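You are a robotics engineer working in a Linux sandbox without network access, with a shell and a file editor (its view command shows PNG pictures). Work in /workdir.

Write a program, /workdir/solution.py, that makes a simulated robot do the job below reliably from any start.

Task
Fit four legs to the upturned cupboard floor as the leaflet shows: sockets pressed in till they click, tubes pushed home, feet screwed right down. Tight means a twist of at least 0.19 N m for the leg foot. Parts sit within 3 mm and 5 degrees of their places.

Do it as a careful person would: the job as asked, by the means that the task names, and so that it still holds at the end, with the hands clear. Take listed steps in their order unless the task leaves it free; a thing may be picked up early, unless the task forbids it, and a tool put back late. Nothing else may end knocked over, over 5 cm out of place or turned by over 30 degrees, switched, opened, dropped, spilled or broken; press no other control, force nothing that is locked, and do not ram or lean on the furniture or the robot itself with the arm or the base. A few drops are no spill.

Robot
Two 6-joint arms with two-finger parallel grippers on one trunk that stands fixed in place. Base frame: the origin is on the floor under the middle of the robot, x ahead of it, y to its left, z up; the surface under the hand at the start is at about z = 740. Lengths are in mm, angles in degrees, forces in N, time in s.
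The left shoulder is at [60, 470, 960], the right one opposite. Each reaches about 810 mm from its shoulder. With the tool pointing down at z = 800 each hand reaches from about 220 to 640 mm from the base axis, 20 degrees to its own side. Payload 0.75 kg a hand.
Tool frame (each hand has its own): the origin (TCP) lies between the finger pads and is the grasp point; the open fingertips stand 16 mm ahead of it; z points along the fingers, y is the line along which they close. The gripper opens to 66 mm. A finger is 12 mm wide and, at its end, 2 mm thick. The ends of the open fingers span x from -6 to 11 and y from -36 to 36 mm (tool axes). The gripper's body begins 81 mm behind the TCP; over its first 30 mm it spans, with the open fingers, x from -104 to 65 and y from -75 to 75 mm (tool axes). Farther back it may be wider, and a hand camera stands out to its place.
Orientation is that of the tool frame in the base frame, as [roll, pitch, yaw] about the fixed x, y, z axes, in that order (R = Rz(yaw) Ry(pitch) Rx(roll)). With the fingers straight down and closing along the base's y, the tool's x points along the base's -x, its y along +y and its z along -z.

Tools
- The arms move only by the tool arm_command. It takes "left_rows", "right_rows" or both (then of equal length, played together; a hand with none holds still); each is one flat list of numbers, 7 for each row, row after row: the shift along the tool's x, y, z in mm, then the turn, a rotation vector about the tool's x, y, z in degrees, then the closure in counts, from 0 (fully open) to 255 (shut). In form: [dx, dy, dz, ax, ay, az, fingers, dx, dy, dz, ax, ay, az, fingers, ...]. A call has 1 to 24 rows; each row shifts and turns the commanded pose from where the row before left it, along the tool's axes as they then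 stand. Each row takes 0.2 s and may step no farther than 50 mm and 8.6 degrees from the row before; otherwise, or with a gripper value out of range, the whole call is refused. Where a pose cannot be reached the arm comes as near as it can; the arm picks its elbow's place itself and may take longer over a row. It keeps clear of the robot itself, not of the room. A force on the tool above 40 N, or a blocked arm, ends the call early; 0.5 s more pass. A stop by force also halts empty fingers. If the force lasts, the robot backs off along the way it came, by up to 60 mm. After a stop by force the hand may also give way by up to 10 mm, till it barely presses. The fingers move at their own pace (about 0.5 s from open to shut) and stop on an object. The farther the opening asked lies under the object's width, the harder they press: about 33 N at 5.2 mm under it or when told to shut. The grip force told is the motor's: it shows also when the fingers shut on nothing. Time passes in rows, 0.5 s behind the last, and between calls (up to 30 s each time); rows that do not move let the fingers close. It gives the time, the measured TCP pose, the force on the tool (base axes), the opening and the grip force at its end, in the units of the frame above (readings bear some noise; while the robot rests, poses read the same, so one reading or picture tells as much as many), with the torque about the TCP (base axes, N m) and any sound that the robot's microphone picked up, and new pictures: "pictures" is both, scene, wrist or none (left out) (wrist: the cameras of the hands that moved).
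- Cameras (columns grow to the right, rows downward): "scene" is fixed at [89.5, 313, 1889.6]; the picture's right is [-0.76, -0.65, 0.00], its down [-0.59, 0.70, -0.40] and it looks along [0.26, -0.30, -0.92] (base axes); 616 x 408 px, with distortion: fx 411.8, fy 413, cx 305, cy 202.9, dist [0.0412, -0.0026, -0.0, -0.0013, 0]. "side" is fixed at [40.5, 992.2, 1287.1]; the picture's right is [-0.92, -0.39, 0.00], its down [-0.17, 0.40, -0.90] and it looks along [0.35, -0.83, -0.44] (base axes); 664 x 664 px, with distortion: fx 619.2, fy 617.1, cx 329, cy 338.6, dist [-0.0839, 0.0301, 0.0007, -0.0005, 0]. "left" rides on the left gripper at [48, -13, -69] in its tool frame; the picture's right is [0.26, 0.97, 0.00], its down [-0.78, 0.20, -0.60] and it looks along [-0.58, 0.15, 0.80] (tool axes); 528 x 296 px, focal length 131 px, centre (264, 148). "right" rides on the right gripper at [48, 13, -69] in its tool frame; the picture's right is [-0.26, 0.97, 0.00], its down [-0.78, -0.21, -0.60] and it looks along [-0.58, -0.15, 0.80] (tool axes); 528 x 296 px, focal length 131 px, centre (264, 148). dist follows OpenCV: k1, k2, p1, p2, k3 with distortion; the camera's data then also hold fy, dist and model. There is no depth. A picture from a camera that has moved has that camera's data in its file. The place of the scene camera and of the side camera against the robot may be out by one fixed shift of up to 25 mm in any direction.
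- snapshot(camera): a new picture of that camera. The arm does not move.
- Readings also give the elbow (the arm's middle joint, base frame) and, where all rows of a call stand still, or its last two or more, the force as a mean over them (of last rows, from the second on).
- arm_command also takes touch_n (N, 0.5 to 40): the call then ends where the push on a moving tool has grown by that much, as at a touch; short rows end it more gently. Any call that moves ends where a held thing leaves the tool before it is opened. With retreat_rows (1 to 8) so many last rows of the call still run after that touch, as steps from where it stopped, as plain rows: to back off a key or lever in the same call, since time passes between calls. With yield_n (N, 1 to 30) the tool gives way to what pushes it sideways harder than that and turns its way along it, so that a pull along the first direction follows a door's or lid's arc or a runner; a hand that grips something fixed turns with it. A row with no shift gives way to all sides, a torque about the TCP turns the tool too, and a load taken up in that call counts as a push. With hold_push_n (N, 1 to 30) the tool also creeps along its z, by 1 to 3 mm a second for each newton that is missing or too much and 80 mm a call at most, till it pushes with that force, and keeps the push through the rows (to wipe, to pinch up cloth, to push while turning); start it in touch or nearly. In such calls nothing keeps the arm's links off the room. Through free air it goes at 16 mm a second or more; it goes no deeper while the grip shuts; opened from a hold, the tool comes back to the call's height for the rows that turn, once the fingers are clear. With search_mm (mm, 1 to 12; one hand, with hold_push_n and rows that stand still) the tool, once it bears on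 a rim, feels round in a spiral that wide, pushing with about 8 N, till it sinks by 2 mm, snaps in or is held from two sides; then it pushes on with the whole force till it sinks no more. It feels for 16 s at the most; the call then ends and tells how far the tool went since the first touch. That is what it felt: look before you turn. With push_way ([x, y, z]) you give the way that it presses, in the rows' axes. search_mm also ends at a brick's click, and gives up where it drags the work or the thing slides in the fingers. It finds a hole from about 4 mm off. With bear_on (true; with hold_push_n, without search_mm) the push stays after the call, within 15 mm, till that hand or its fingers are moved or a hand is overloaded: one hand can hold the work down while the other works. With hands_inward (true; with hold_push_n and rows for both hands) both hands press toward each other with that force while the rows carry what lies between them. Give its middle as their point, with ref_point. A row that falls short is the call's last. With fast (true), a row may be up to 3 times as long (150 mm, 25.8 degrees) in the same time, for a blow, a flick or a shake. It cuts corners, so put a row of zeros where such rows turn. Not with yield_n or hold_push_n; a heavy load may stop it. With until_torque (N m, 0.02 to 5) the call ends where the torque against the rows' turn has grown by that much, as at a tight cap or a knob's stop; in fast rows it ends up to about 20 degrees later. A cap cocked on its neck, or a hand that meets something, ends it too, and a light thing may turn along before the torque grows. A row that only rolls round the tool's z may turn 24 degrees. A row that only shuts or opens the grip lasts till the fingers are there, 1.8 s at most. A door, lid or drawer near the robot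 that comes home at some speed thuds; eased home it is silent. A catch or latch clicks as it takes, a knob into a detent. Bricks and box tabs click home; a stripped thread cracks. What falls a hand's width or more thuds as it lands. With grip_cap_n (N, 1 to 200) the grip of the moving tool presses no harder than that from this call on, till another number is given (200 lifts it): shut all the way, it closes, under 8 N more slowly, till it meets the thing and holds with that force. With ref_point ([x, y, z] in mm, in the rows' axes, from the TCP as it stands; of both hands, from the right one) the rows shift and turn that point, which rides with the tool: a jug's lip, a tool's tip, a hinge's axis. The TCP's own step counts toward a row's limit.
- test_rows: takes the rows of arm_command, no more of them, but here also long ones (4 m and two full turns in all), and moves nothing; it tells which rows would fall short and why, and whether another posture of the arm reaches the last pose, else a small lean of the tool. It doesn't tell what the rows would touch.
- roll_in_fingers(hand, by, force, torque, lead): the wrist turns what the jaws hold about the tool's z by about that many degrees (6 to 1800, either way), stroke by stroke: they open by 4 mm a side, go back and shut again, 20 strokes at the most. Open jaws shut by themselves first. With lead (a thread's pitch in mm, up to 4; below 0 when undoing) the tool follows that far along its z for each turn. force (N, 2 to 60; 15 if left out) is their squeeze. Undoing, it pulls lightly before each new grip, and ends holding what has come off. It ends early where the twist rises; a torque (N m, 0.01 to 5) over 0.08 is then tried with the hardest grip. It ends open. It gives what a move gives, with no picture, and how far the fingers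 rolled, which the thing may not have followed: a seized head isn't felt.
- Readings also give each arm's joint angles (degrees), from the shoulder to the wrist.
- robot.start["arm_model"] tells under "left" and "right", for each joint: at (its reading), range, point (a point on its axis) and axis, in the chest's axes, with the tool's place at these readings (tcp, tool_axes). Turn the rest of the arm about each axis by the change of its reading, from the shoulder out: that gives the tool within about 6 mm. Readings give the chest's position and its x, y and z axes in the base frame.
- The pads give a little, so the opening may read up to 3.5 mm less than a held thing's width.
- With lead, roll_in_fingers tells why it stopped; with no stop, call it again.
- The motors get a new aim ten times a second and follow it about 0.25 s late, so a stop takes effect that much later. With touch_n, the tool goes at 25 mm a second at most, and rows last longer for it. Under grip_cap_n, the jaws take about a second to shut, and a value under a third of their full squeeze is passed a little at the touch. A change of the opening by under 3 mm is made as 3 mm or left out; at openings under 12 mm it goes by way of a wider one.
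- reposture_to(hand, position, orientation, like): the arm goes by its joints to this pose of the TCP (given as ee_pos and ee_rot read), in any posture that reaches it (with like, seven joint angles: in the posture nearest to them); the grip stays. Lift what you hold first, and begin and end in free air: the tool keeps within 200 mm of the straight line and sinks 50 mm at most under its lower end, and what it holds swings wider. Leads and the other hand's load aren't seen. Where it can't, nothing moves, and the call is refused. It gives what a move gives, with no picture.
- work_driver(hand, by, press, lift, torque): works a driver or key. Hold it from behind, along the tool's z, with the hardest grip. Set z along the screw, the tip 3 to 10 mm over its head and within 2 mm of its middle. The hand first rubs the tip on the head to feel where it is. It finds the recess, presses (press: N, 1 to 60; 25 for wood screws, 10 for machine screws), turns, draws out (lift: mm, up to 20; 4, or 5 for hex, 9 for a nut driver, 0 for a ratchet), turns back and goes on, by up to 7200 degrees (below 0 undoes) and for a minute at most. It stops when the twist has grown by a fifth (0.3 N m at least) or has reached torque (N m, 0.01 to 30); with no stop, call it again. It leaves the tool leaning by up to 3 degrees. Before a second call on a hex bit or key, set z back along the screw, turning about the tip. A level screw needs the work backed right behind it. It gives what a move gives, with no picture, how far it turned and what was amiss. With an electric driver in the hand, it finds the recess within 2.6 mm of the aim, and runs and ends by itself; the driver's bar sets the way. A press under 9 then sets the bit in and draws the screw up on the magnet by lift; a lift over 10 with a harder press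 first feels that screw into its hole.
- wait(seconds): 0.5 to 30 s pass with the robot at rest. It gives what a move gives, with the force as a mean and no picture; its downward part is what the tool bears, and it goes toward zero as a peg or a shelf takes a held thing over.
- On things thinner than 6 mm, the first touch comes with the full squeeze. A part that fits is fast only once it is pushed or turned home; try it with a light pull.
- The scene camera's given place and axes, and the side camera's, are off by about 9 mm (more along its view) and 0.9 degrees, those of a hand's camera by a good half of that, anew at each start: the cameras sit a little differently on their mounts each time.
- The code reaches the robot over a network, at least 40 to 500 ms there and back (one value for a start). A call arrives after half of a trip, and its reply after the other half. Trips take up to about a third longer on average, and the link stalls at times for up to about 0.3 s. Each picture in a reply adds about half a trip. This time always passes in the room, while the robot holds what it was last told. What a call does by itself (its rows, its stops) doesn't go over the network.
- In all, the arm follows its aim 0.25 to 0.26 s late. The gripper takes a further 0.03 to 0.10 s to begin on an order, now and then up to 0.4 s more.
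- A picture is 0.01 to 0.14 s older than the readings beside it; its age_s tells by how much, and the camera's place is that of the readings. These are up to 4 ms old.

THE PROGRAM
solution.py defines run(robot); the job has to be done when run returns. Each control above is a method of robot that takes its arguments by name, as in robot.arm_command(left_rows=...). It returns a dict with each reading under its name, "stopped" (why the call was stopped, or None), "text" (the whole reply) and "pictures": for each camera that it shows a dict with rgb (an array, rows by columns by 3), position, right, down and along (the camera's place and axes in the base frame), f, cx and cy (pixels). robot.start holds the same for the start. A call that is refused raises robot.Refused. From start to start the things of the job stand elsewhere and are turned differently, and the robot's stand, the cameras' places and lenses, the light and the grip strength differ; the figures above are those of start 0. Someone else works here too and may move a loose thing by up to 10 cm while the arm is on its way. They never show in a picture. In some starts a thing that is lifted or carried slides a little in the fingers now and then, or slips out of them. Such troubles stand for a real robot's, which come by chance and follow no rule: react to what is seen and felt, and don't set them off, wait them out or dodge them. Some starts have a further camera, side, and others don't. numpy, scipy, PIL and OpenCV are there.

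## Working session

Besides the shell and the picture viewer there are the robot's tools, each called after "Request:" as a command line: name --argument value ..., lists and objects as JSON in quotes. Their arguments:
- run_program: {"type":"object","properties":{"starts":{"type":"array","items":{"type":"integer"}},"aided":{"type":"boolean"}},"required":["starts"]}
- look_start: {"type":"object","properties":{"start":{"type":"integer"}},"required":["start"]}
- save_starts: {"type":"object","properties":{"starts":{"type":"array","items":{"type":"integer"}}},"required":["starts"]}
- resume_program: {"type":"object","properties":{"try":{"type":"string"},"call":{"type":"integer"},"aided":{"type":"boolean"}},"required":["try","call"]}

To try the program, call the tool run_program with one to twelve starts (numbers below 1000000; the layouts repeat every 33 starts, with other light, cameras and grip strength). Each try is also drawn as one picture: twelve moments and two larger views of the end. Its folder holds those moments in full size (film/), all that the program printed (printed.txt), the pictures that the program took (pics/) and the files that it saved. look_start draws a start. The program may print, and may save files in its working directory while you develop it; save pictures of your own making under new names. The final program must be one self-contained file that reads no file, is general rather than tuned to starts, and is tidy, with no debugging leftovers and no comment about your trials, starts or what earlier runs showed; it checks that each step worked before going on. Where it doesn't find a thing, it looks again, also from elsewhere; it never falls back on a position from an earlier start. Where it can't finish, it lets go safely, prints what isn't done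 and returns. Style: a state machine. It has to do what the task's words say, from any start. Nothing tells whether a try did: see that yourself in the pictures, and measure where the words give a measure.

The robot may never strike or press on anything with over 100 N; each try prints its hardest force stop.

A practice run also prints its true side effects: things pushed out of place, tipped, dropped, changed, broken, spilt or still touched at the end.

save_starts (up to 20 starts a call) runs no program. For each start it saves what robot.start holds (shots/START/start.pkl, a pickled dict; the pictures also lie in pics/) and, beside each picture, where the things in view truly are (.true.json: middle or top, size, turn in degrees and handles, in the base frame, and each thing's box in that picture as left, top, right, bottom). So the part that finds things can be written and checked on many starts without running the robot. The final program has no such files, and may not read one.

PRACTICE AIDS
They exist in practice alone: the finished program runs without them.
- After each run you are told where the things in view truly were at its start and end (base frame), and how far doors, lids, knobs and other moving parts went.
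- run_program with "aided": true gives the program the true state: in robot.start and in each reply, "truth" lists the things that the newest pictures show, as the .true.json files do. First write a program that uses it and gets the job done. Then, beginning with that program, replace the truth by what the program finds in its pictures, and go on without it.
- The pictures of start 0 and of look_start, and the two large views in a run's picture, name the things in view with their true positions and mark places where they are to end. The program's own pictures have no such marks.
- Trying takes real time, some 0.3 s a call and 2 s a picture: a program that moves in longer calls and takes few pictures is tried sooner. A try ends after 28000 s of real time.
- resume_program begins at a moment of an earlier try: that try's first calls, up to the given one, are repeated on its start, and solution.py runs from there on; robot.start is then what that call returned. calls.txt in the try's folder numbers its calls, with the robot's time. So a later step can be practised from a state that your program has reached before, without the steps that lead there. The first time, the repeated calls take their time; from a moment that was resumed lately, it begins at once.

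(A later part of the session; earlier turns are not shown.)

```bash
cd /workdir && cat src/c_view.py src/d_parts.py
```

```text
# ---------------------------------------------------------------------------------------------
# Pictures
# ---------------------------------------------------------------------------------------------

RED, YELLOW = 0, 1


def camera_pose(picture):
    """The camera's pose as the robot gives it."""
    left, _, right = np.linalg.svd(np.array([picture[k] for k in ("right", "down", "along")], float).T)
    return pose(left @ right, picture["position"])


class View:
    """A picture without distortion, with the pose of its camera and its colour cues."""

    def __init__(self, picture, camera):
        self.camera = camera
        self.focal = np.array([picture["f"], picture.get("fy", picture["f"])])
        self.centre = np.array([picture["cx"], picture["cy"]]) - 0.5
        rgb = np.asarray(picture["rgb"], np.float32)
        self.size = rgb.shape[:2]
        self.blocked = np.zeros(self.size, np.uint8)
        if picture.get("dist") is not None:
            matrix = np.array([[self.focal[0], 0, self.centre[0]], [0, self.focal[1], self.centre[1]], [0, 0, 1]])
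            lens = np.array(picture["dist"], float)
            rgb = cv2.undistort(rgb, matrix, lens)
            self.blocked[cv2.undistort(np.ones(self.size, np.float32), matrix, lens) < 0.99] = 1
        self.rgb = cv2.GaussianBlur(rgb, (0, 0), 0.6) + 4.0
        self.log = np.log(self.rgb + 4.0)
        level = np.percentile(self.rgb[..., 0], 85)
        self.channels = [self.rgb[..., 0] / level, 3.0 * np.log(self.rgb[..., 1] / self.rgb[..., 2])]

    @property
    def eye(self):
        return self.camera[:3, 3]

    def local(self, points):
        return (np.asarray(points, float) - self.eye) @ self.camera[:3, :3]

    def project(self, points):
        """Pixels of points; those behind the camera fall far outside the picture."""
        local = self.local(points)
        pixels = local[..., :2] / np.maximum(local[..., 2:], 1.0) * self.focal + self.centre
        return np.where(local[..., 2:] > 1.0, pixels, -1e4)

    def rays(self, pixels):
        flat = (pixels - self.centre) / self.focal
        return np.concatenate([flat, np.ones_like(flat[..., :1])], -1) @ self.camera[:3, :3].T

    def sample(self, image, pixels, outside=np.nan):
        return map_coordinates(image, [pixels[..., 1], pixels[..., 0]], order=1, cval=outside, output=float)

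    def paint(self, mask, corners, value=1):
        """Fills the outline of a convex solid, as far as it lies in front of the camera."""
        local = self.local(corners)
        front, back = local[local[:, 2] > 3.0], local[local[:, 2] <= 3.0]
        if not len(front):
            return mask
        if len(back):
            a, b = np.repeat(front, len(back), 0), np.tile(back, (len(front), 1))
            front = np.vstack([front, a + (b - a) * ((a[:, 2] - 3.0) / (a[:, 2] - b[:, 2]))[:, None]])
        pixels = front[:, :2] / front[:, 2:] * self.focal + self.centre
        cv2.fillConvexPoly(mask, cv2.convexHull(np.round(pixels * 8).astype(np.int32)), value, cv2.LINE_8, 3)
        return mask

    def mask(self, solids, grow=0):
        """Where the solids are in the picture, grown by some pixels."""
        mask = np.zeros(self.size, np.uint8)
        for corners in solids:
            self.paint(mask, corners)
        return cv2.dilate(mask, np.ones((2 * grow + 1,) * 2, np.uint8)) if grow else mask

    def block_hand(self, tool, opening, margin):
        solids = [finger_corners(opening, side, margin) for side in (-1, 1)] + [RAIL]
        self.blocked |= self.mask([transform(tool, corners) for corners in solids], grow=1)

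    def from_above(self, image, grid):
        """An image laid over a grid of points; nan where the camera does not see them."""
        pixels = self.project(grid)
        seen = self.sample(self.blocked, pixels, 1.0) == 0
        return np.where(seen, self.sample(image, pixels), np.nan)


def level_grid(frame, x_range, y_range, step):
    """Points of a frame's xy plane; x runs along the first axis."""
    x, y = np.meshgrid(np.arange(*x_range, step), np.arange(*y_range, step), indexing="ij")
    return transform(frame, np.stack([x, y, np.zeros_like(x)], -1))


def best_match(layers, grid, template, angles, allowed=None):
    """Where and how turned a template (a function of x and y that gives weights) fits best."""
    step = np.linalg.norm(grid[1, 0] - grid[0, 0])
    offsets = level_grid(pose(), (-300, 300 + step / 2), (-300, 300 + step / 2), step)
    layers = [np.nan_to_num(layer).astype(np.float32) for layer in layers]
    best = (-np.inf, None, None)
    for angle in angles:
        local = offsets @ rot_z(angle)
        score = sum(cv2.filter2D(layer, -1, weights.astype(np.float32), borderType=cv2.BORDER_CONSTANT)
                    for layer, weights in zip(layers, template(local[..., 0], local[..., 1])))
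        if allowed is not None:
            score = np.where(allowed, score, -np.inf)
        index = np.unravel_index(np.argmax(score), score.shape)
        if score[index] > best[0]:
            best = (score[index], grid[index], angle)
    return best[0] * step ** 2, best[1], best[2]


# ---------------------------------------------------------------------------------------------
# Fitting models to the edges in pictures
# ---------------------------------------------------------------------------------------------

@dataclass
class Edges:
    """Points of a model's outline; across each normal the picture's channel should rise."""
    points: np.ndarray
    normals: np.ndarray
    channel: np.ndarray

    @staticmethod
    def along(view, points, tangents, uphill, channel, busy):
        """Keeps those of the points that are in plain sight; uphill is a direction in the picture."""
        pixels = view.project(points)
        direction = view.project(points + 0.1 * tangents) - pixels
        normals = unit(np.stack([-direction[:, 1], direction[:, 0]], -1))
        normals *= np.sign(np.sum(normals * uphill, -1, keepdims=True))
        keep = (view.sample(busy, pixels, 1.0) == 0) & (np.abs(normals).sum(-1) > 0)
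        return Edges(points[keep], normals[keep], np.full(keep.sum(), channel))

    @staticmethod
    def join(pieces):
        return Edges(*(np.concatenate(column) for column in
                       zip(*((e.points, e.normals, e.channel) for e in pieces))))

    def only(self, keep):
        return Edges(self.points[keep], self.normals[keep], self.channel[keep])


@dataclass
class Fit:
    """A fitted pose, the share of the outline that the pictures confirm, and its information."""
    frame: np.ndarray
    found: int
    share: float
    information: np.ndarray


def find_steps(view, edges, reach):
    """For each outline point the pixel of the clearest rise within reach, and whether there is one."""
    pixels = view.project(edges.points)
    offsets = np.arange(-reach - 1.5, reach + 1.51, 0.5)
    lines = pixels[:, None] + edges.normals[:, None] * offsets[None, :, None]
    values = np.zeros(lines.shape[:2])
    for index, image in enumerate(view.channels):
        chosen = edges.channel == index
        values[chosen] = view.sample(image, lines[chosen])
    rise = np.nan_to_num(values[:, 4:] - values[:, :-4], nan=-1.0)
    offsets = offsets[2:-2]
    peak = np.argmax(rise * (1 - 0.4 * (offsets / (reach + 1)) ** 2), axis=1)
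    inner = np.clip(peak, 1, len(offsets) - 2)
    rows = np.arange(len(peak))
    before, top, after = (rise[rows, inner + k] for k in (-1, 0, 1))
    shift = offsets[inner] + np.clip(0.25 * (before - after) / np.minimum(before - 2 * top + after, -1e-6), -0.5, 0.5)
    return pixels + edges.normals * shift[:, None], (peak == inner) & (top > 0.06)


def align(views, outline, frame, pivot, spread, reaches, axes=np.eye(3)):
    """Moves a model until its outline lies on the pictures' edges.

    outline(view, frame) gives the model's Edges. The model may turn about the pivot and shift by
    about spread (degrees about, then mm along the axes).
    """
    scale = np.kron(np.eye(2), axes.T) / np.asarray(spread, float)[:, None]
    prior = scale.T @ scale
    twist = np.zeros(6)
    errors, expected, information = np.zeros(0), 0, np.zeros((6, 6))
    for reach in reaches:
        motion = about(pivot, from_rotvec(twist[:3]), twist[3:])
        slopes, errors, expected = [np.zeros((0, 6))], [np.zeros(0)], 0
        for view in views:
            edges = outline(view, motion @ frame)
            if not len(edges.points):
                continue
            expected += len(edges.points)
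            steps, found = find_steps(view, edges, reach)
            edges, steps = edges.only(found), steps[found]
            local = view.local(edges.points)
            across = edges.normals * view.focal / local[:, 2:]
            pull = np.c_[across, -np.sum(across * local[:, :2], 1) / local[:, 2]] @ view.camera[:3, :3].T
            slopes.append(np.c_[np.radians(np.cross(edges.points - pivot - twist[3:], pull)), pull])
            errors.append(np.sum((steps - view.project(edges.points)) * edges.normals, 1))
        slopes, errors = np.vstack(slopes), np.concatenate(errors)
        change = np.zeros(6)
        for width in np.array([0.6, 0.4, 0.25, 0.2, 0.2]) * max(reach, 2.5):
            weights = 1 / (1 + ((errors - slopes @ change) / width) ** 2)
            information = (slopes.T * weights) @ slopes
            change = np.linalg.solve(information + prior, (slopes.T * weights) @ errors - prior @ twist)
        twist = twist + change
        errors = errors - slopes @ change
    found = int(np.sum(np.abs(errors) < 1.0))
    return Fit(about(pivot, from_rotvec(twist[:3]), twist[3:]) @ frame, found, found / max(expected, 1), information)


# ---------------------------------------------------------------------------------------------
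# The panel
# ---------------------------------------------------------------------------------------------

def panel_edges(view, panel, busy):
    """The edges of the board, the lip and the holes, as this camera sees them."""
    eye = transform(inverse(panel), view.eye)
    low, top = TABLE_Z - BOARD_Z, LIP_Z - BOARD_Z
    (x, y), lip = BOARD_HALF, -BOARD_HALF[1] - LIP_WIDTH
    lines = [((-x, -y + 12), (-x, y - 3), low if eye[0] < -x else 0, (1, 0), YELLOW),
             ((x, -y + 12), (x, y - 3), low if eye[0] > x else 0, (-1, 0), YELLOW),
             ((-x + 3, y), (x - 3, y), low if eye[1] > y else 0, (0, -1), YELLOW),
             ((-x + 8, -y), (x - 8, -y), 0 if eye[1] > -y else top, (0, 1), RED),
             ((-x + 8, lip), (x - 8, lip), low if eye[1] < lip else top, (0, -1), RED)]
    curves = []
    for start, end, z, uphill, channel in lines:
        points = np.linspace((*start, z), (*end, z), int(np.linalg.norm(np.subtract(end, start)) / 4))
        curves.append((points, unit(points[1] - points[0]), np.array([*uphill, 0.0]), channel))
    ring = np.array([heading(a) for a in range(0, 360, 30)])
    curves += [((*hole, 0) + HOLE_RADIUS * ring, np.cross(UP, ring), ring, RED) for hole in HOLES]
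    pieces = []
    for points, tangents, uphill, channel in curves:
        world = transform(panel, points)
        uphill = view.project(transform(panel, points + 0.1 * uphill)) - view.project(world)
        pieces.append(Edges.along(view, world, tangents @ panel[:3, :3].T, uphill, channel, busy))
    return Edges.join(pieces)


def panel_template(x, y):
    def within(margin):
        return (np.abs(x) < BOARD_HALF[0] + margin) & (np.abs(y) < BOARD_HALF[1] + margin)
    lip = (np.abs(x) < BOARD_HALF[0]) & (np.abs(y + BOARD_HALF[1] + LIP_WIDTH / 2) < LIP_WIDTH / 2)
    return [1.0 * within(0) + 1.0 * (within(0) & ~within(-30)) - 2.0 * (within(32) & ~within(0)), 2.0 * lip]


def search_panel(view, guess, reach, turn):
    """Finds the panel roughly, by its yellow board and its blue lip, near a guessed pose."""
    grid = level_grid(guess, (-reach - 170, reach + 170), (-reach - 250, reach + 250), 5.0)
    red, green, blue = (view.from_above(view.log[..., k], grid) for k in range(3))
    if np.isfinite(red).sum() < 500:
        return guess
    bright = red > np.nanpercentile(red, 80) - 0.45
    yellow = green - blue
    split = np.mean(np.percentile(yellow[bright], [20, 90]))
    board = np.where(bright & (red - green < 0.35), np.clip((yellow - split) / 0.05, -1, 1), 0.0)
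    lip = ~bright & (blue - red > np.median((blue - red)[bright]) + 0.35)
    allowed = np.linalg.norm(grid - guess[:3, 3], axis=-1) <= reach
    _, middle, angle = best_match([board, lip], grid, panel_template, np.arange(-turn, turn + 0.1, 3.0), allowed)
    return pose(guess[:3, :3] @ rot_z(angle), middle)


def align_panel(view, guess, doubt, tight=1.0):
    """Fits the panel in a hand camera's picture, trying start points up to doubt mm from the guess."""
    def outline(v, frame):
        return panel_edges(v, frame, v.blocked)

    pivot = np.array([*view.eye[:2], BOARD_Z])
    spread = np.array([4, 4, 4, 15, 15, 10])
    steps = np.arange(-doubt, doubt + 1, 20)
    fits = [align([view], outline, shifted(guess, (x, y, 0)), pivot, spread * tight, (8, 6, 4, 3))
            for x in steps for y in steps]
    best = max(fits, key=lambda fit: fit.found * fit.share)
    return align([view], outline, best.frame, pivot, spread, (3, 2, 2))


# ---------------------------------------------------------------------------------------------
# The parts
# ---------------------------------------------------------------------------------------------

CIRCLE = np.array([heading(a) for a in np.arange(0, 360, 7.5)])


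@dataclass(eq=False)
class Part:
    """A socket, tube or foot; its frame's z runs along its axis, upward when it is fitted."""
    kind: str
    frame: np.ndarray

    @property
    def centre(self):
        return self.frame[:3, 3]

    @property
    def axis(self):
        return self.frame[:3, 2]

    @property
    def tilt(self):
        return angle_between(self.axis, UP)

    def moved(self, motion):
        return Part(self.kind, motion @ self.frame)

    def solids(self, margin=0.0):
        """For each of its cylinders, points around both ends."""
        return [transform(self.frame, np.vstack([CIRCLE[::2] * (radius + margin) + UP * z
                                                 for z in (low - margin, high + margin)]))
                for radius, low, high in SHAPES[self.kind]]

    def points(self):
        return np.vstack(self.solids())

    def distance(self, points):
        """How far points are from the part's surface; negative inside."""
        local = transform(inverse(self.frame), points)
        radius, low, high = SHAPES[self.kind].T
        sideways = np.hypot(local[..., 0], local[..., 1])[..., None] - radius
        lengthways = np.maximum(low - local[..., 2:], local[..., 2:] - high)
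        outside = np.hypot(np.maximum(sideways, 0), np.maximum(lengthways, 0))
        return np.min(outside + np.minimum(np.maximum(sideways, lengthways), 0), axis=-1)

    def covers(self, view, pixels):
        """Whether the rays of these pixels meet the part."""
        origin = transform(inverse(self.frame), view.eye)
        rays = view.rays(pixels) @ self.frame[:3, :3]
        radius, low, high = SHAPES[self.kind].T
        flat = np.sum(rays[:, :2] ** 2, 1, keepdims=True) + 1e-12
        nearest = -(rays[:, :2] @ origin[:2])[:, None] / flat
        square = nearest ** 2 - (origin[:2] @ origin[:2] - radius ** 2) / flat
        half = np.sqrt(np.maximum(square, 0))
        ends = (np.stack([low, high])[:, None] - origin[2]) / (rays[:, 2:] + 1e-12)
        return np.any(np.maximum(nearest - half, ends.min(0)) < np.minimum(nearest + half, ends.max(0)), axis=1)

    def edges(self, view, busy):
        """The part's outline against a lighter background."""
        eye = transform(inverse(self.frame), view.eye)
        away, towards = np.hypot(eye[0], eye[1]), np.degrees(np.arctan2(eye[1], eye[0]))
        points, tangents, middles = [], [], []
        for radius, low, high in SHAPES[self.kind]:
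            count = len(points)
            for z in (low, high):
                points.append(CIRCLE * radius + UP * z)
                tangents.append(np.cross(UP, CIRCLE))
            if away > radius:
                heights = np.arange(low + 1.5, high, 3.0)[:, None] * UP
                for side in (-1, 1):
                    points.append(radius * heading(towards + side * np.degrees(np.arccos(radius / away))) + heights)
                    tangents.append(np.tile(UP, (len(heights), 1)))
            middles += [np.tile(UP * (low + high) / 2, (len(p), 1)) for p in points[count:]]
        points, middles = (transform(self.frame, np.vstack(p)) for p in (points, middles))
        edges = Edges.along(view, points, np.vstack(tangents) @ self.frame[:3, :3].T,
                            view.project(points) - view.project(middles), RED, busy)
        pixels = view.project(edges.points)
        return edges.only(~self.covers(view, pixels + 0.4 * edges.normals)
                          & ~self.covers(view, pixels + 2.0 * edges.normals))


def standing(kind, x, y, z):
    return Part(kind, pose(None, (x, y, z)))


def resting(kind, tilt, direction, place):
    """A part that is tilted towards a direction and has its lowest point at the place's height."""
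    part = Part(kind, pose(rot_z(direction) @ rot_y(tilt)))
    return Part(kind, shifted(part.frame, place - UP * part.points()[:, 2].min()))


def outline_of(things):
    return [solid for thing in things for solid in thing.solids()]


def align_part(views, part, others, spread, reaches, axes=np.eye(3), floor=-np.inf):
    """Fits a part's outline, leaving out what is sunk in a floor or has other dark things by it."""
    busy = {id(view): view.blocked | view.mask(others, grow=3) for view in views}

    def outline(view, frame):
        edges = Part(part.kind, frame).edges(view, busy[id(view)])
        return edges.only(edges.points[:, 2] > floor - 3)

    return align(views, outline, part.frame, part.centre, spread, reaches, axes)


# ---------------------------------------------------------------------------------------------
# What is known of the table and the things on it
# ---------------------------------------------------------------------------------------------

@dataclass(eq=False)
class Box:
    """A block between two corners in a frame."""
    frame: np.ndarray
    low: np.ndarray
    high: np.ndarray

    def solids(self, margin=0.0):
        return [transform(self.frame, box_corners(np.subtract(self.low, margin), np.add(self.high, margin)))]

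    def distance(self, points):
        local = transform(inverse(self.frame), points)
        beyond = np.maximum(self.low - local, local - self.high)
        return np.linalg.norm(np.maximum(beyond, 0), axis=-1) + np.minimum(beyond.max(-1), 0)

    def lies_under(self, points, margin=0.0):
        local = transform(inverse(self.frame), points)
        return np.maximum(self.low - local, local - self.high)[..., :2].max(-1) < margin


def board_of(panel):
    return Box(panel, (*-BOARD_HALF, TABLE_Z - BOARD_Z), (*BOARD_HALF, 0.0))


def lip_of(panel):
    x, y = BOARD_HALF
    return Box(panel, (-x, -y - LIP_WIDTH, TABLE_Z - BOARD_Z), (x, -y, LIP_Z - BOARD_Z))


@dataclass
class World:
    """The panel's pose, the table's outline, the fixed things, and the loose and fitted parts."""
    panel: np.ndarray
    table: np.ndarray
    racks: list = field(default_factory=list)
    leaflets: list = field(default_factory=list)
    loose: list = field(default_factory=list)
    legs: list = field(default_factory=lambda: [[] for _ in HOLES])

    def hole(self, index, z=BOARD_Z):
        return transform(self.panel, (*HOLES[index], z - BOARD_Z))

    def fitted(self):
        return [standing(kind, *self.hole(index, FITTED_Z[kind]))
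                for index, leg in enumerate(self.legs) for kind in leg]

    def blocks(self):
        return [board_of(self.panel), lip_of(self.panel)] + self.racks + self.leaflets

    def parts(self, but=None):
        """All parts, but for the one that is at the place of the given part."""
        return self.fitted() + [part for part in self.loose if not (but and np.linalg.norm(part.centre - but.centre) < 15)]

    def inside_table(self, points):
        """How far points are inside the table's outline."""
        along = unit(np.roll(self.table, -1, 0) - self.table)
        inward = np.cross(UP, along)
        return np.min(np.asarray(points) @ inward.T - np.sum(inward * self.table, 1), axis=-1)

    def floor(self, point):
        """The height of the surface under a point."""
        if board_of(self.panel).lies_under(point):
            return BOARD_Z
        return RACK_Z if any(rack.lies_under(point) for rack in self.racks) else TABLE_Z
```

```bash
cd /workdir && cat src/e_calibration.py src/f_survey.py
```

```text
# ---------------------------------------------------------------------------------------------
# Calibration of an arm and its camera
# ---------------------------------------------------------------------------------------------

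class Calibration:
    """Joint offsets, the shoulder's shift and the camera's seat, which the readings do not tell."""

    SPREAD = np.array([1, 1, 1, 3, 3, 3, 5, 5, 3, 0.6, 0.6, 0.6, 6, 6, 6], float)

    def __init__(self, shoulder, mount, values=None):
        self.given_shoulder, self.given_mount = shoulder, mount
        self.values = np.zeros(15) if values is None else values
        self.offsets = self.values[:6]
        self.shoulder = shoulder + self.values[6:9]
        self.mount = pose(from_rotvec(self.values[9:12]) @ mount[:3, :3], mount[:3, 3] + self.values[12:])

    def tool(self, q):
        return forward(self.shoulder, q + self.offsets)

    def joints(self, tool):
        return backward(self.shoulder, tool) - self.offsets

    def camera(self, q):
        return self.tool(q) @ self.mount

    def varied(self, values):
        return Calibration(self.given_shoulder, self.given_mount, values)


def fit_calibration(calibration, sightings, panel, panel_spread):
    """The calibration and panel pose that explain sightings (joints, camera pose, Fit) of the panel."""
    play = np.diag([0.15, 0.15, 0.15, 0.6, 0.6, 0.6]) ** 2
    weights = [np.linalg.cholesky(np.linalg.inv(np.linalg.inv(fit.information + 1e-3 * np.eye(6)) + play)).T
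               for _, _, fit in sightings]
    spread = np.r_[Calibration.SPREAD, panel_spread]

    def unpack(x):
        return calibration.varied(x[:15]), panel @ flat_pose(x[15], x[16], 0.0, x[17])

    def mismatches(x):
        model, frame = unpack(x)
        rows = []
        for (q, camera, fit), weight in zip(sightings, weights):
            motion = camera @ inverse(model.camera(q)) @ frame @ inverse(fit.frame)
            pivot = np.array([*camera[:2, 3], BOARD_Z])
            turn = np.degrees(cv2.Rodrigues(motion[:3, :3])[0].ravel())
            rows.append(weight @ np.r_[turn, transform(motion, pivot) - pivot])
        return np.array(rows)

    x, trust = np.r_[calibration.values, 0, 0, 0], np.ones(len(sightings))
    for _ in range(5):
        x = least_squares(lambda v: np.r_[(mismatches(v) * trust[:, None]).ravel(), v / spread], x, max_nfev=3).x
        sizes = np.linalg.norm(mismatches(x), axis=1)
        trust = 1 / np.sqrt(1 + (sizes / 3) ** 4)
    return (*unpack(x), int(np.sum(sizes < 5)))


def calibrate(calibration, shots, panel, panel_spread):
    """Calibrates an arm from shots (joints, picture) of the panel; also tells how many agree."""
    agreeing = 0
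    for rough in (True, False, False):
        sightings = []
        for q, picture in shots:
            view = View(picture, calibration.camera(q))
            view.block_hand(calibration.tool(q), FULL_OPENING, 5.0 if rough else 1.5)
            fit = align_panel(view, panel, 40) if rough else align_panel(view, panel, 0, tight=0.2)
            if fit.found > 50 and fit.share > 0.5:
                sightings.append((q, view.camera, fit))
        if len(sightings) < 4:
            return calibration, panel, 0
        calibration, panel, agreeing = fit_calibration(calibration, sightings, panel, panel_spread)
    return calibration, panel, agreeing


# ---------------------------------------------------------------------------------------------
# Mapping the table
# ---------------------------------------------------------------------------------------------

RACK_HALF = np.array([165.0, 27.0])
TABLE_TRIM = 10.0
LEAFLET_HALF_WIDTH, LEAFLET_LENGTH, LEAFLET_LEAN = 210.0, 328.0, 36.0


def find_panel(view):
    """The panel's Fit in a fixed camera's picture; the camera's own error is still in it."""
    rough = search_panel(view, flat_pose(450, 0, BOARD_Z, 0), 300, 30)
    return align([view], lambda v, frame: panel_edges(v, frame, v.blocked), rough, rough[:3, 3],
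                 (1, 1, 5, 20, 20, 15), (4, 3, 2, 2))


def levelled(frame):
    return flat_pose(frame[0, 3], frame[1, 3], BOARD_Z, yaw_of(frame))


def coolness(view, panel):
    """How much bluer than the table top around the panel each pixel is."""
    warmth = view.log[..., 0] - view.log[..., 2]
    grid = level_grid(shifted(panel, UP * (TABLE_Z - BOARD_Z)), (-130, 130), (-560, 560), 10.0)
    beside = np.abs(transform(inverse(panel), grid)[..., 1]) > 350
    return np.nanmedian(view.from_above(warmth, grid)[beside]) - warmth


def find_table(view, panel):
    """The corners of the table top: from the panel outwards, where its colour first changes."""
    def extent(frame):
        grid = level_grid(frame, (0, 900), (-250, 250), 4.0)
        colours = np.ma.masked_invalid(np.stack([view.from_above(view.log[..., k], grid) for k in range(3)], -1))
        profile = np.ma.median(colours, axis=1).filled(-9.0)
        steps = np.abs(profile[3:] - profile[:-3]).max(1)
        first = np.argmax(np.r_[steps, 1.0] > 0.15)
        return 4.0 * (first + np.argmax(np.r_[steps, 1.0][first:first + 4]) + 1.5)

    top = shifted(panel, UP * (TABLE_Z - BOARD_Z))
    left, right = (side * (380 + extent(top @ flat_pose(90, side * 380, 0, side * 90))) for side in (1, -1))
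    front = -110 - max(extent(top @ flat_pose(-110, y, 0, 180)) for y in (right + 180, 0, left - 180))
    back = 250 + max(extent(top @ flat_pose(250, y, 0, 0)) for y in (right + 180, left - 180))
    return transform(top, [(front, right, 0), (back, right, 0), (back, left, 0), (front, left, 0)])


def find_racks(view, world):
    """The two wooden strips that hold parts."""
    def template(x, y):
        def within(margin):
            return (np.abs(x) < RACK_HALF[0] + margin) & (np.abs(y) < RACK_HALF[1] + margin)
        return [1.0 * within(0) - 1.0 * (within(15) & ~within(0))]

    grid = level_grid(shifted(world.panel, UP * (RACK_Z - BOARD_Z)), (-300, 400), (-600, 600), 3.0)
    wood = np.clip((view.from_above(coolness(view, world.panel), grid) + 0.15) / -0.1, -1, 1)
    red = view.from_above(view.log[..., 0], grid)
    wood[(red < np.nanpercentile(red, 70) - 0.6) | (world.inside_table(grid) < 5)] = 0
    racks = []
    for _ in range(2):
        for block in [board_of(world.panel), lip_of(world.panel)] + racks:
            wood[block.lies_under(grid, 8)] = -1
        score, middle, angle = best_match([wood], grid, template, (-4, -2, 0, 2, 4))
        if score > 6000:
            frame = pose(world.panel[:3, :3] @ rot_z(angle), middle)
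            racks.append(Box(frame, (*-RACK_HALF, TABLE_Z - RACK_Z), (*RACK_HALF, 0.0)))
    return racks


def find_leaflets(view, world):
    """The leaflet, a white sheet that leans back on its stand; a list of one or none."""
    white = np.clip((coolness(view, world.panel) - 0.05) / 0.04, -1, 1)
    across, up = np.meshgrid(np.arange(-232.5, 233, 15), np.arange(-22.5, 200, 15))
    depth = np.minimum(LEAFLET_HALF_WIDTH - np.abs(across), up)
    sheet, inside = np.stack([np.zeros_like(up), across, up], -1)[depth < 25], depth[depth < 25] > 0
    weights = np.where(inside, 1 / inside.sum(), -1 / (~inside).sum())
    feet = level_grid(shifted(world.panel, UP * (TABLE_Z - BOARD_Z)), (140, 400), (-400, 400), 10.0).reshape(-1, 3)
    best = (0.4, None)
    for yaw in np.arange(-24, 25, 3) + yaw_of(world.panel):
        rotation = rot_z(yaw) @ rot_y(LEAFLET_LEAN)
        scores = view.sample(white, view.project(feet[:, None] + sheet @ rotation.T), 0.0) @ weights
        if scores.max() > best[0]:
            best = (scores.max(), pose(rotation, feet[np.argmax(scores)]))
    if best[1] is None:
        return []
    return [Box(best[1], (0.0, -LEAFLET_HALF_WIDTH, 0.0), (10.0, LEAFLET_HALF_WIDTH, LEAFLET_LENGTH))]


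def map_table(view, panel):
    world = World(panel, find_table(view, panel))
    world.racks = find_racks(view, world)
    world.leaflets = find_leaflets(view, world)
    return world


# ---------------------------------------------------------------------------------------------
# Finding loose parts
# ---------------------------------------------------------------------------------------------

# The ways in which a part can rest: kind, tilt, number of directions tried, and how readily it is believed.
RESTING = [("socket", 0, 1, 1.0), ("socket", 30, 8, 0.96), ("socket", 111, 8, 0.88), ("socket", 180, 1, 0.9),
           ("tube", 0, 1, 1.0), ("tube", 90, 24, 0.9), ("tube", 180, 1, 0.9),
           ("foot", 0, 1, 1.0), ("foot", 78, 8, 0.9), ("foot", 180, 1, 0.9)]
NEARBY = level_grid(pose(), (-45, 46), (-45, 46), 1.5).reshape(-1, 3)


def darkness(view, plain):
    """How much darker each pixel is than the smooth brightness of the plain surfaces."""
    y, x = (np.indices(view.size) - view.centre[::-1, None, None]) / view.size[1]
    basis = np.stack([np.ones_like(x), x, y, x * x + y * y, (x * x + y * y) ** 2], -1)
    terms, red = basis[plain][::7], view.log[..., 0][plain][::7]
    bright = red >= np.percentile(red, 35)
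    for _ in range(5):
        weights = np.linalg.solve(terms[bright].T @ terms[bright] + np.diag([0, 1, 1, 0.03, 0.03]),
                                  terms[bright].T @ red[bright])
        bright = red - terms @ weights > -0.15
    return basis @ weights - view.log[..., 0]


def visible(view, part):
    """The share of a part that is in the picture and not behind the hand."""
    return np.mean(view.sample(view.blocked, view.project(part.points()), 1.0) == 0)


class Sight:
    """How much each pixel of a view speaks for (+) or against (-) a loose part; 0 where it cannot tell."""

    def __init__(self, view, world):
        self.view, self.world = view, world
        board, lip = board_of(world.panel), lip_of(world.panel)
        wood = view.mask(outline_of([board] + world.racks)) > 0
        top = (view.mask([world.table] + board.solids()) > 0) & (view.mask(outline_of(world.leaflets)) == 0)
        self.telling = (view.blocked | view.mask(outline_of([lip] + world.fitted()), grow=2)) == 0
        self.dark, self.evidence = np.zeros(view.size), np.zeros(view.size, np.float32)
        bare = top & self.telling & ~wood
        if bare.sum() < 300:
            self.telling[:] = False
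            return
        self.dark = darkness(view, top & self.telling)
        warmth = view.log[..., 0] - view.log[..., 2]
        cool = np.median(warmth[bare & (self.dark <= np.median(self.dark[bare]) + 0.1)]) - warmth
        evidence = np.clip((self.dark + 2 * np.clip(cool, -0.4, 0.2) - np.where(wood, 0.2, 0.4)) / 0.2, -1.5, 1)
        self.evidence[self.telling] = np.where(top, evidence, np.minimum(evidence, 0.2) / 2)[self.telling]

    def sharpness(self, points):
        """Pixels per mm at these points; 0 where they are not seen."""
        seen = self.view.sample(self.telling.astype(np.uint8), self.view.project(points), 0.0)
        return seen * self.view.focal[0] / np.linalg.norm(points - self.view.eye, axis=-1)

    def silhouette(self, part):
        floor = self.world.floor(part.centre)
        return self.view.mask([np.maximum(solid, (-np.inf, -np.inf, floor)) for solid in part.solids()])

    def pixel_area(self, point):
        local = self.view.local((*point[:2], LIP_Z))
        return max(local[2], 1.0) ** 3 / np.linalg.norm(local) / self.view.focal[0] ** 2

    def score(self, part, seed):
        """The area (mm^2) that the part explains, less if it has the wrong look."""
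        return cv2.sumElems(self.evidence * self.silhouette(part))[0] * self.pixel_area(seed) * self.likeness(part)

    def likeness(self, part):
        """A weight that is lower where grey looks black, or a flat end hollow, or the other way round."""
        facing = part.axis @ unit(self.view.eye - part.centre)
        end = UP * SHAPES[part.kind][-1, 2] * np.sign(facing) * (1.0 if abs(facing) > 0.6 else 0.3)
        disc = np.vstack([CIRCLE[::3] * radius for radius in (3, 6, 9, 12)])
        shades = self.view.from_above(self.dark, transform(part.frame, disc + end))
        if not np.isfinite(shades).all():
            return 0.9
        light, middle, deep = np.percentile(shades, (10, 50, 95))
        if part.kind == "tube":
            return np.interp(middle, (0.65, 1.0), (1.0, 0.7))
        weight = np.interp(middle, (0.5, 0.8), (0.7, 1.0))
        if abs(facing) < 0.6:
            return weight * 0.95
        hollow = np.interp(deep - light, (0.08, 0.2), (0.0, 1.0))
        opening_seen = (facing > 0) == (part.kind == "socket")
        return weight * (0.85 + 0.15 * (hollow if opening_seen else 1 - hollow))

    def gains(self, part, offsets):
        """The evidence that the part would cover if it were shifted by each of the offsets."""
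        mask = self.silhouette(part)
        x, y, width, height = cv2.boundingRect(mask)
        if not width:
            return 0.0
        shifts = np.clip(self.view.project(part.centre + offsets) - self.view.project(part.centre), -60, 60)
        pad = int(np.abs(shifts).max()) + 2
        window = np.pad(self.evidence, pad)[y:y + height + 2 * pad, x:x + width + 2 * pad]
        match = cv2.matchTemplate(window, mask[y:y + height, x:x + width].astype(np.float32), cv2.TM_CCORR)
        return self.view.sample(match, shifts + pad) * self.pixel_area(part.centre)

    def erase(self, part):
        np.minimum(self.evidence, 0, out=self.evidence, where=self.view.mask(part.solids(), grow=1) > 0)


def guesses_at(world, seed):
    """Parts in all resting poses at the seed, each with the belief that it gets."""
    floor = world.floor(seed)
    for kind, tilt, count, belief in RESTING:
        sunk = floor == RACK_Z and tilt == 0 and kind != "foot"
        for direction in np.arange(count) * 360 / count:
            yield resting(kind, tilt, direction, np.array([*seed[:2], TABLE_Z if sunk else floor])), belief
    for part in world.loose:
        if np.linalg.norm((part.centre - seed)[:2]) < 45:
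            yield part, 1.0


def explain(sights, world, seed):
    """The part that best explains the patch at the seed, and the area that it explains."""
    def slide(part, distance):
        offsets = NEARBY[np.linalg.norm(NEARBY, axis=1) <= distance]
        gains = sum(sight.gains(part, offsets) for sight in sights) - np.linalg.norm(offsets, axis=1)
        return Part(part.kind, shifted(part.frame, offsets[np.argmax(gains)]))

    def score(part):
        return np.mean([sight.score(part, seed) for sight in sights])

    guesses = [(slide(part, 45 if part.kind == "tube" else 20), belief) for part, belief in guesses_at(world, seed)]
    guesses.sort(key=lambda guess: -guess[1] * score(guess[0]))
    results = []
    for part, belief in guesses[:6]:
        tilt = 8.0 if 10 < part.tilt < 170 else 2.0
        fit = align_part([sight.view for sight in sights], slide(part, 10), outline_of([lip_of(world.panel)]),
                         (tilt, tilt, tilt, 5, 5, 2), (5, 4, 3, 2), floor=world.floor(part.centre))
        part = Part(part.kind, fit.frame)
        results.append((part, belief * (0.7 + 0.3 * fit.share) * score(part)))
    return max(results, key=lambda result: result[1])


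def find_parts(views, world, middle, radius):
    """Explains the dark patches within a radius by loose parts, the plainest patch first."""
    sights = [Sight(view, world) for view in views]
    grid = level_grid(pose(None, (*middle[:2], LIP_Z - 5)), (-radius, radius), (-radius, radius), 4.0)
    untried = (np.linalg.norm((grid - middle)[..., :2], axis=-1) < radius) & (world.inside_table(grid) > -25)
    points = grid[untried]
    pixels, weights = [s.view.project(points) for s in sights], np.array([s.sharpness(points) ** 2 for s in sights])
    found, level, inside = [], np.zeros(untried.shape), untried.copy()
    while len(found) < 16:
        layers = [sight.view.sample(sight.evidence, at, 0.0) for sight, at in zip(sights, pixels)]
        level[inside] = np.clip(np.sum(weights * layers, 0) / (weights.sum(0) + 1e-3), -0.3, 1)
        strength = np.where(untried, cv2.GaussianBlur(level, (0, 0), 2.2), 0)
        if strength.max() < 0.35:
            break
        seed = grid[np.unravel_index(np.argmax(strength), strength.shape)]
        untried &= np.linalg.norm(grid - seed, axis=-1) > 15
        around = seed + np.vstack([CIRCLE[::4] * 35, CIRCLE[::4] * 20 + UP * 60])
        sharpness = [np.mean(values) * np.mean(values > 0) ** 3 for values in (s.sharpness(around) for s in sights)]
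        part, area = explain([sights[k] for k in np.argsort(sharpness)[-3:] if sharpness[k] >= 0.5 * max(sharpness)], world, seed)
        if area > 600 and all(other.distance(part.centre) > 8 for other in found):
            found.append(part)
            for sight in sights:
                sight.erase(part)
    return found


def update_parts(views, world, middle, radius):
    """Replaces what is known of the loose parts within a radius by what the views show plainly."""
    def seen(part):
        return max(visible(view, part) for view in views)

    found = [part for part in find_parts(views, world, middle, radius + 25) if seen(part) > 0.7]
    world.loose = found + [part for part in world.loose
                           if (np.linalg.norm((part.centre - middle)[:2]) > radius or seen(part) < 0.8)
                           and all(other.distance(part.centre) > 8 for other in found)]
```

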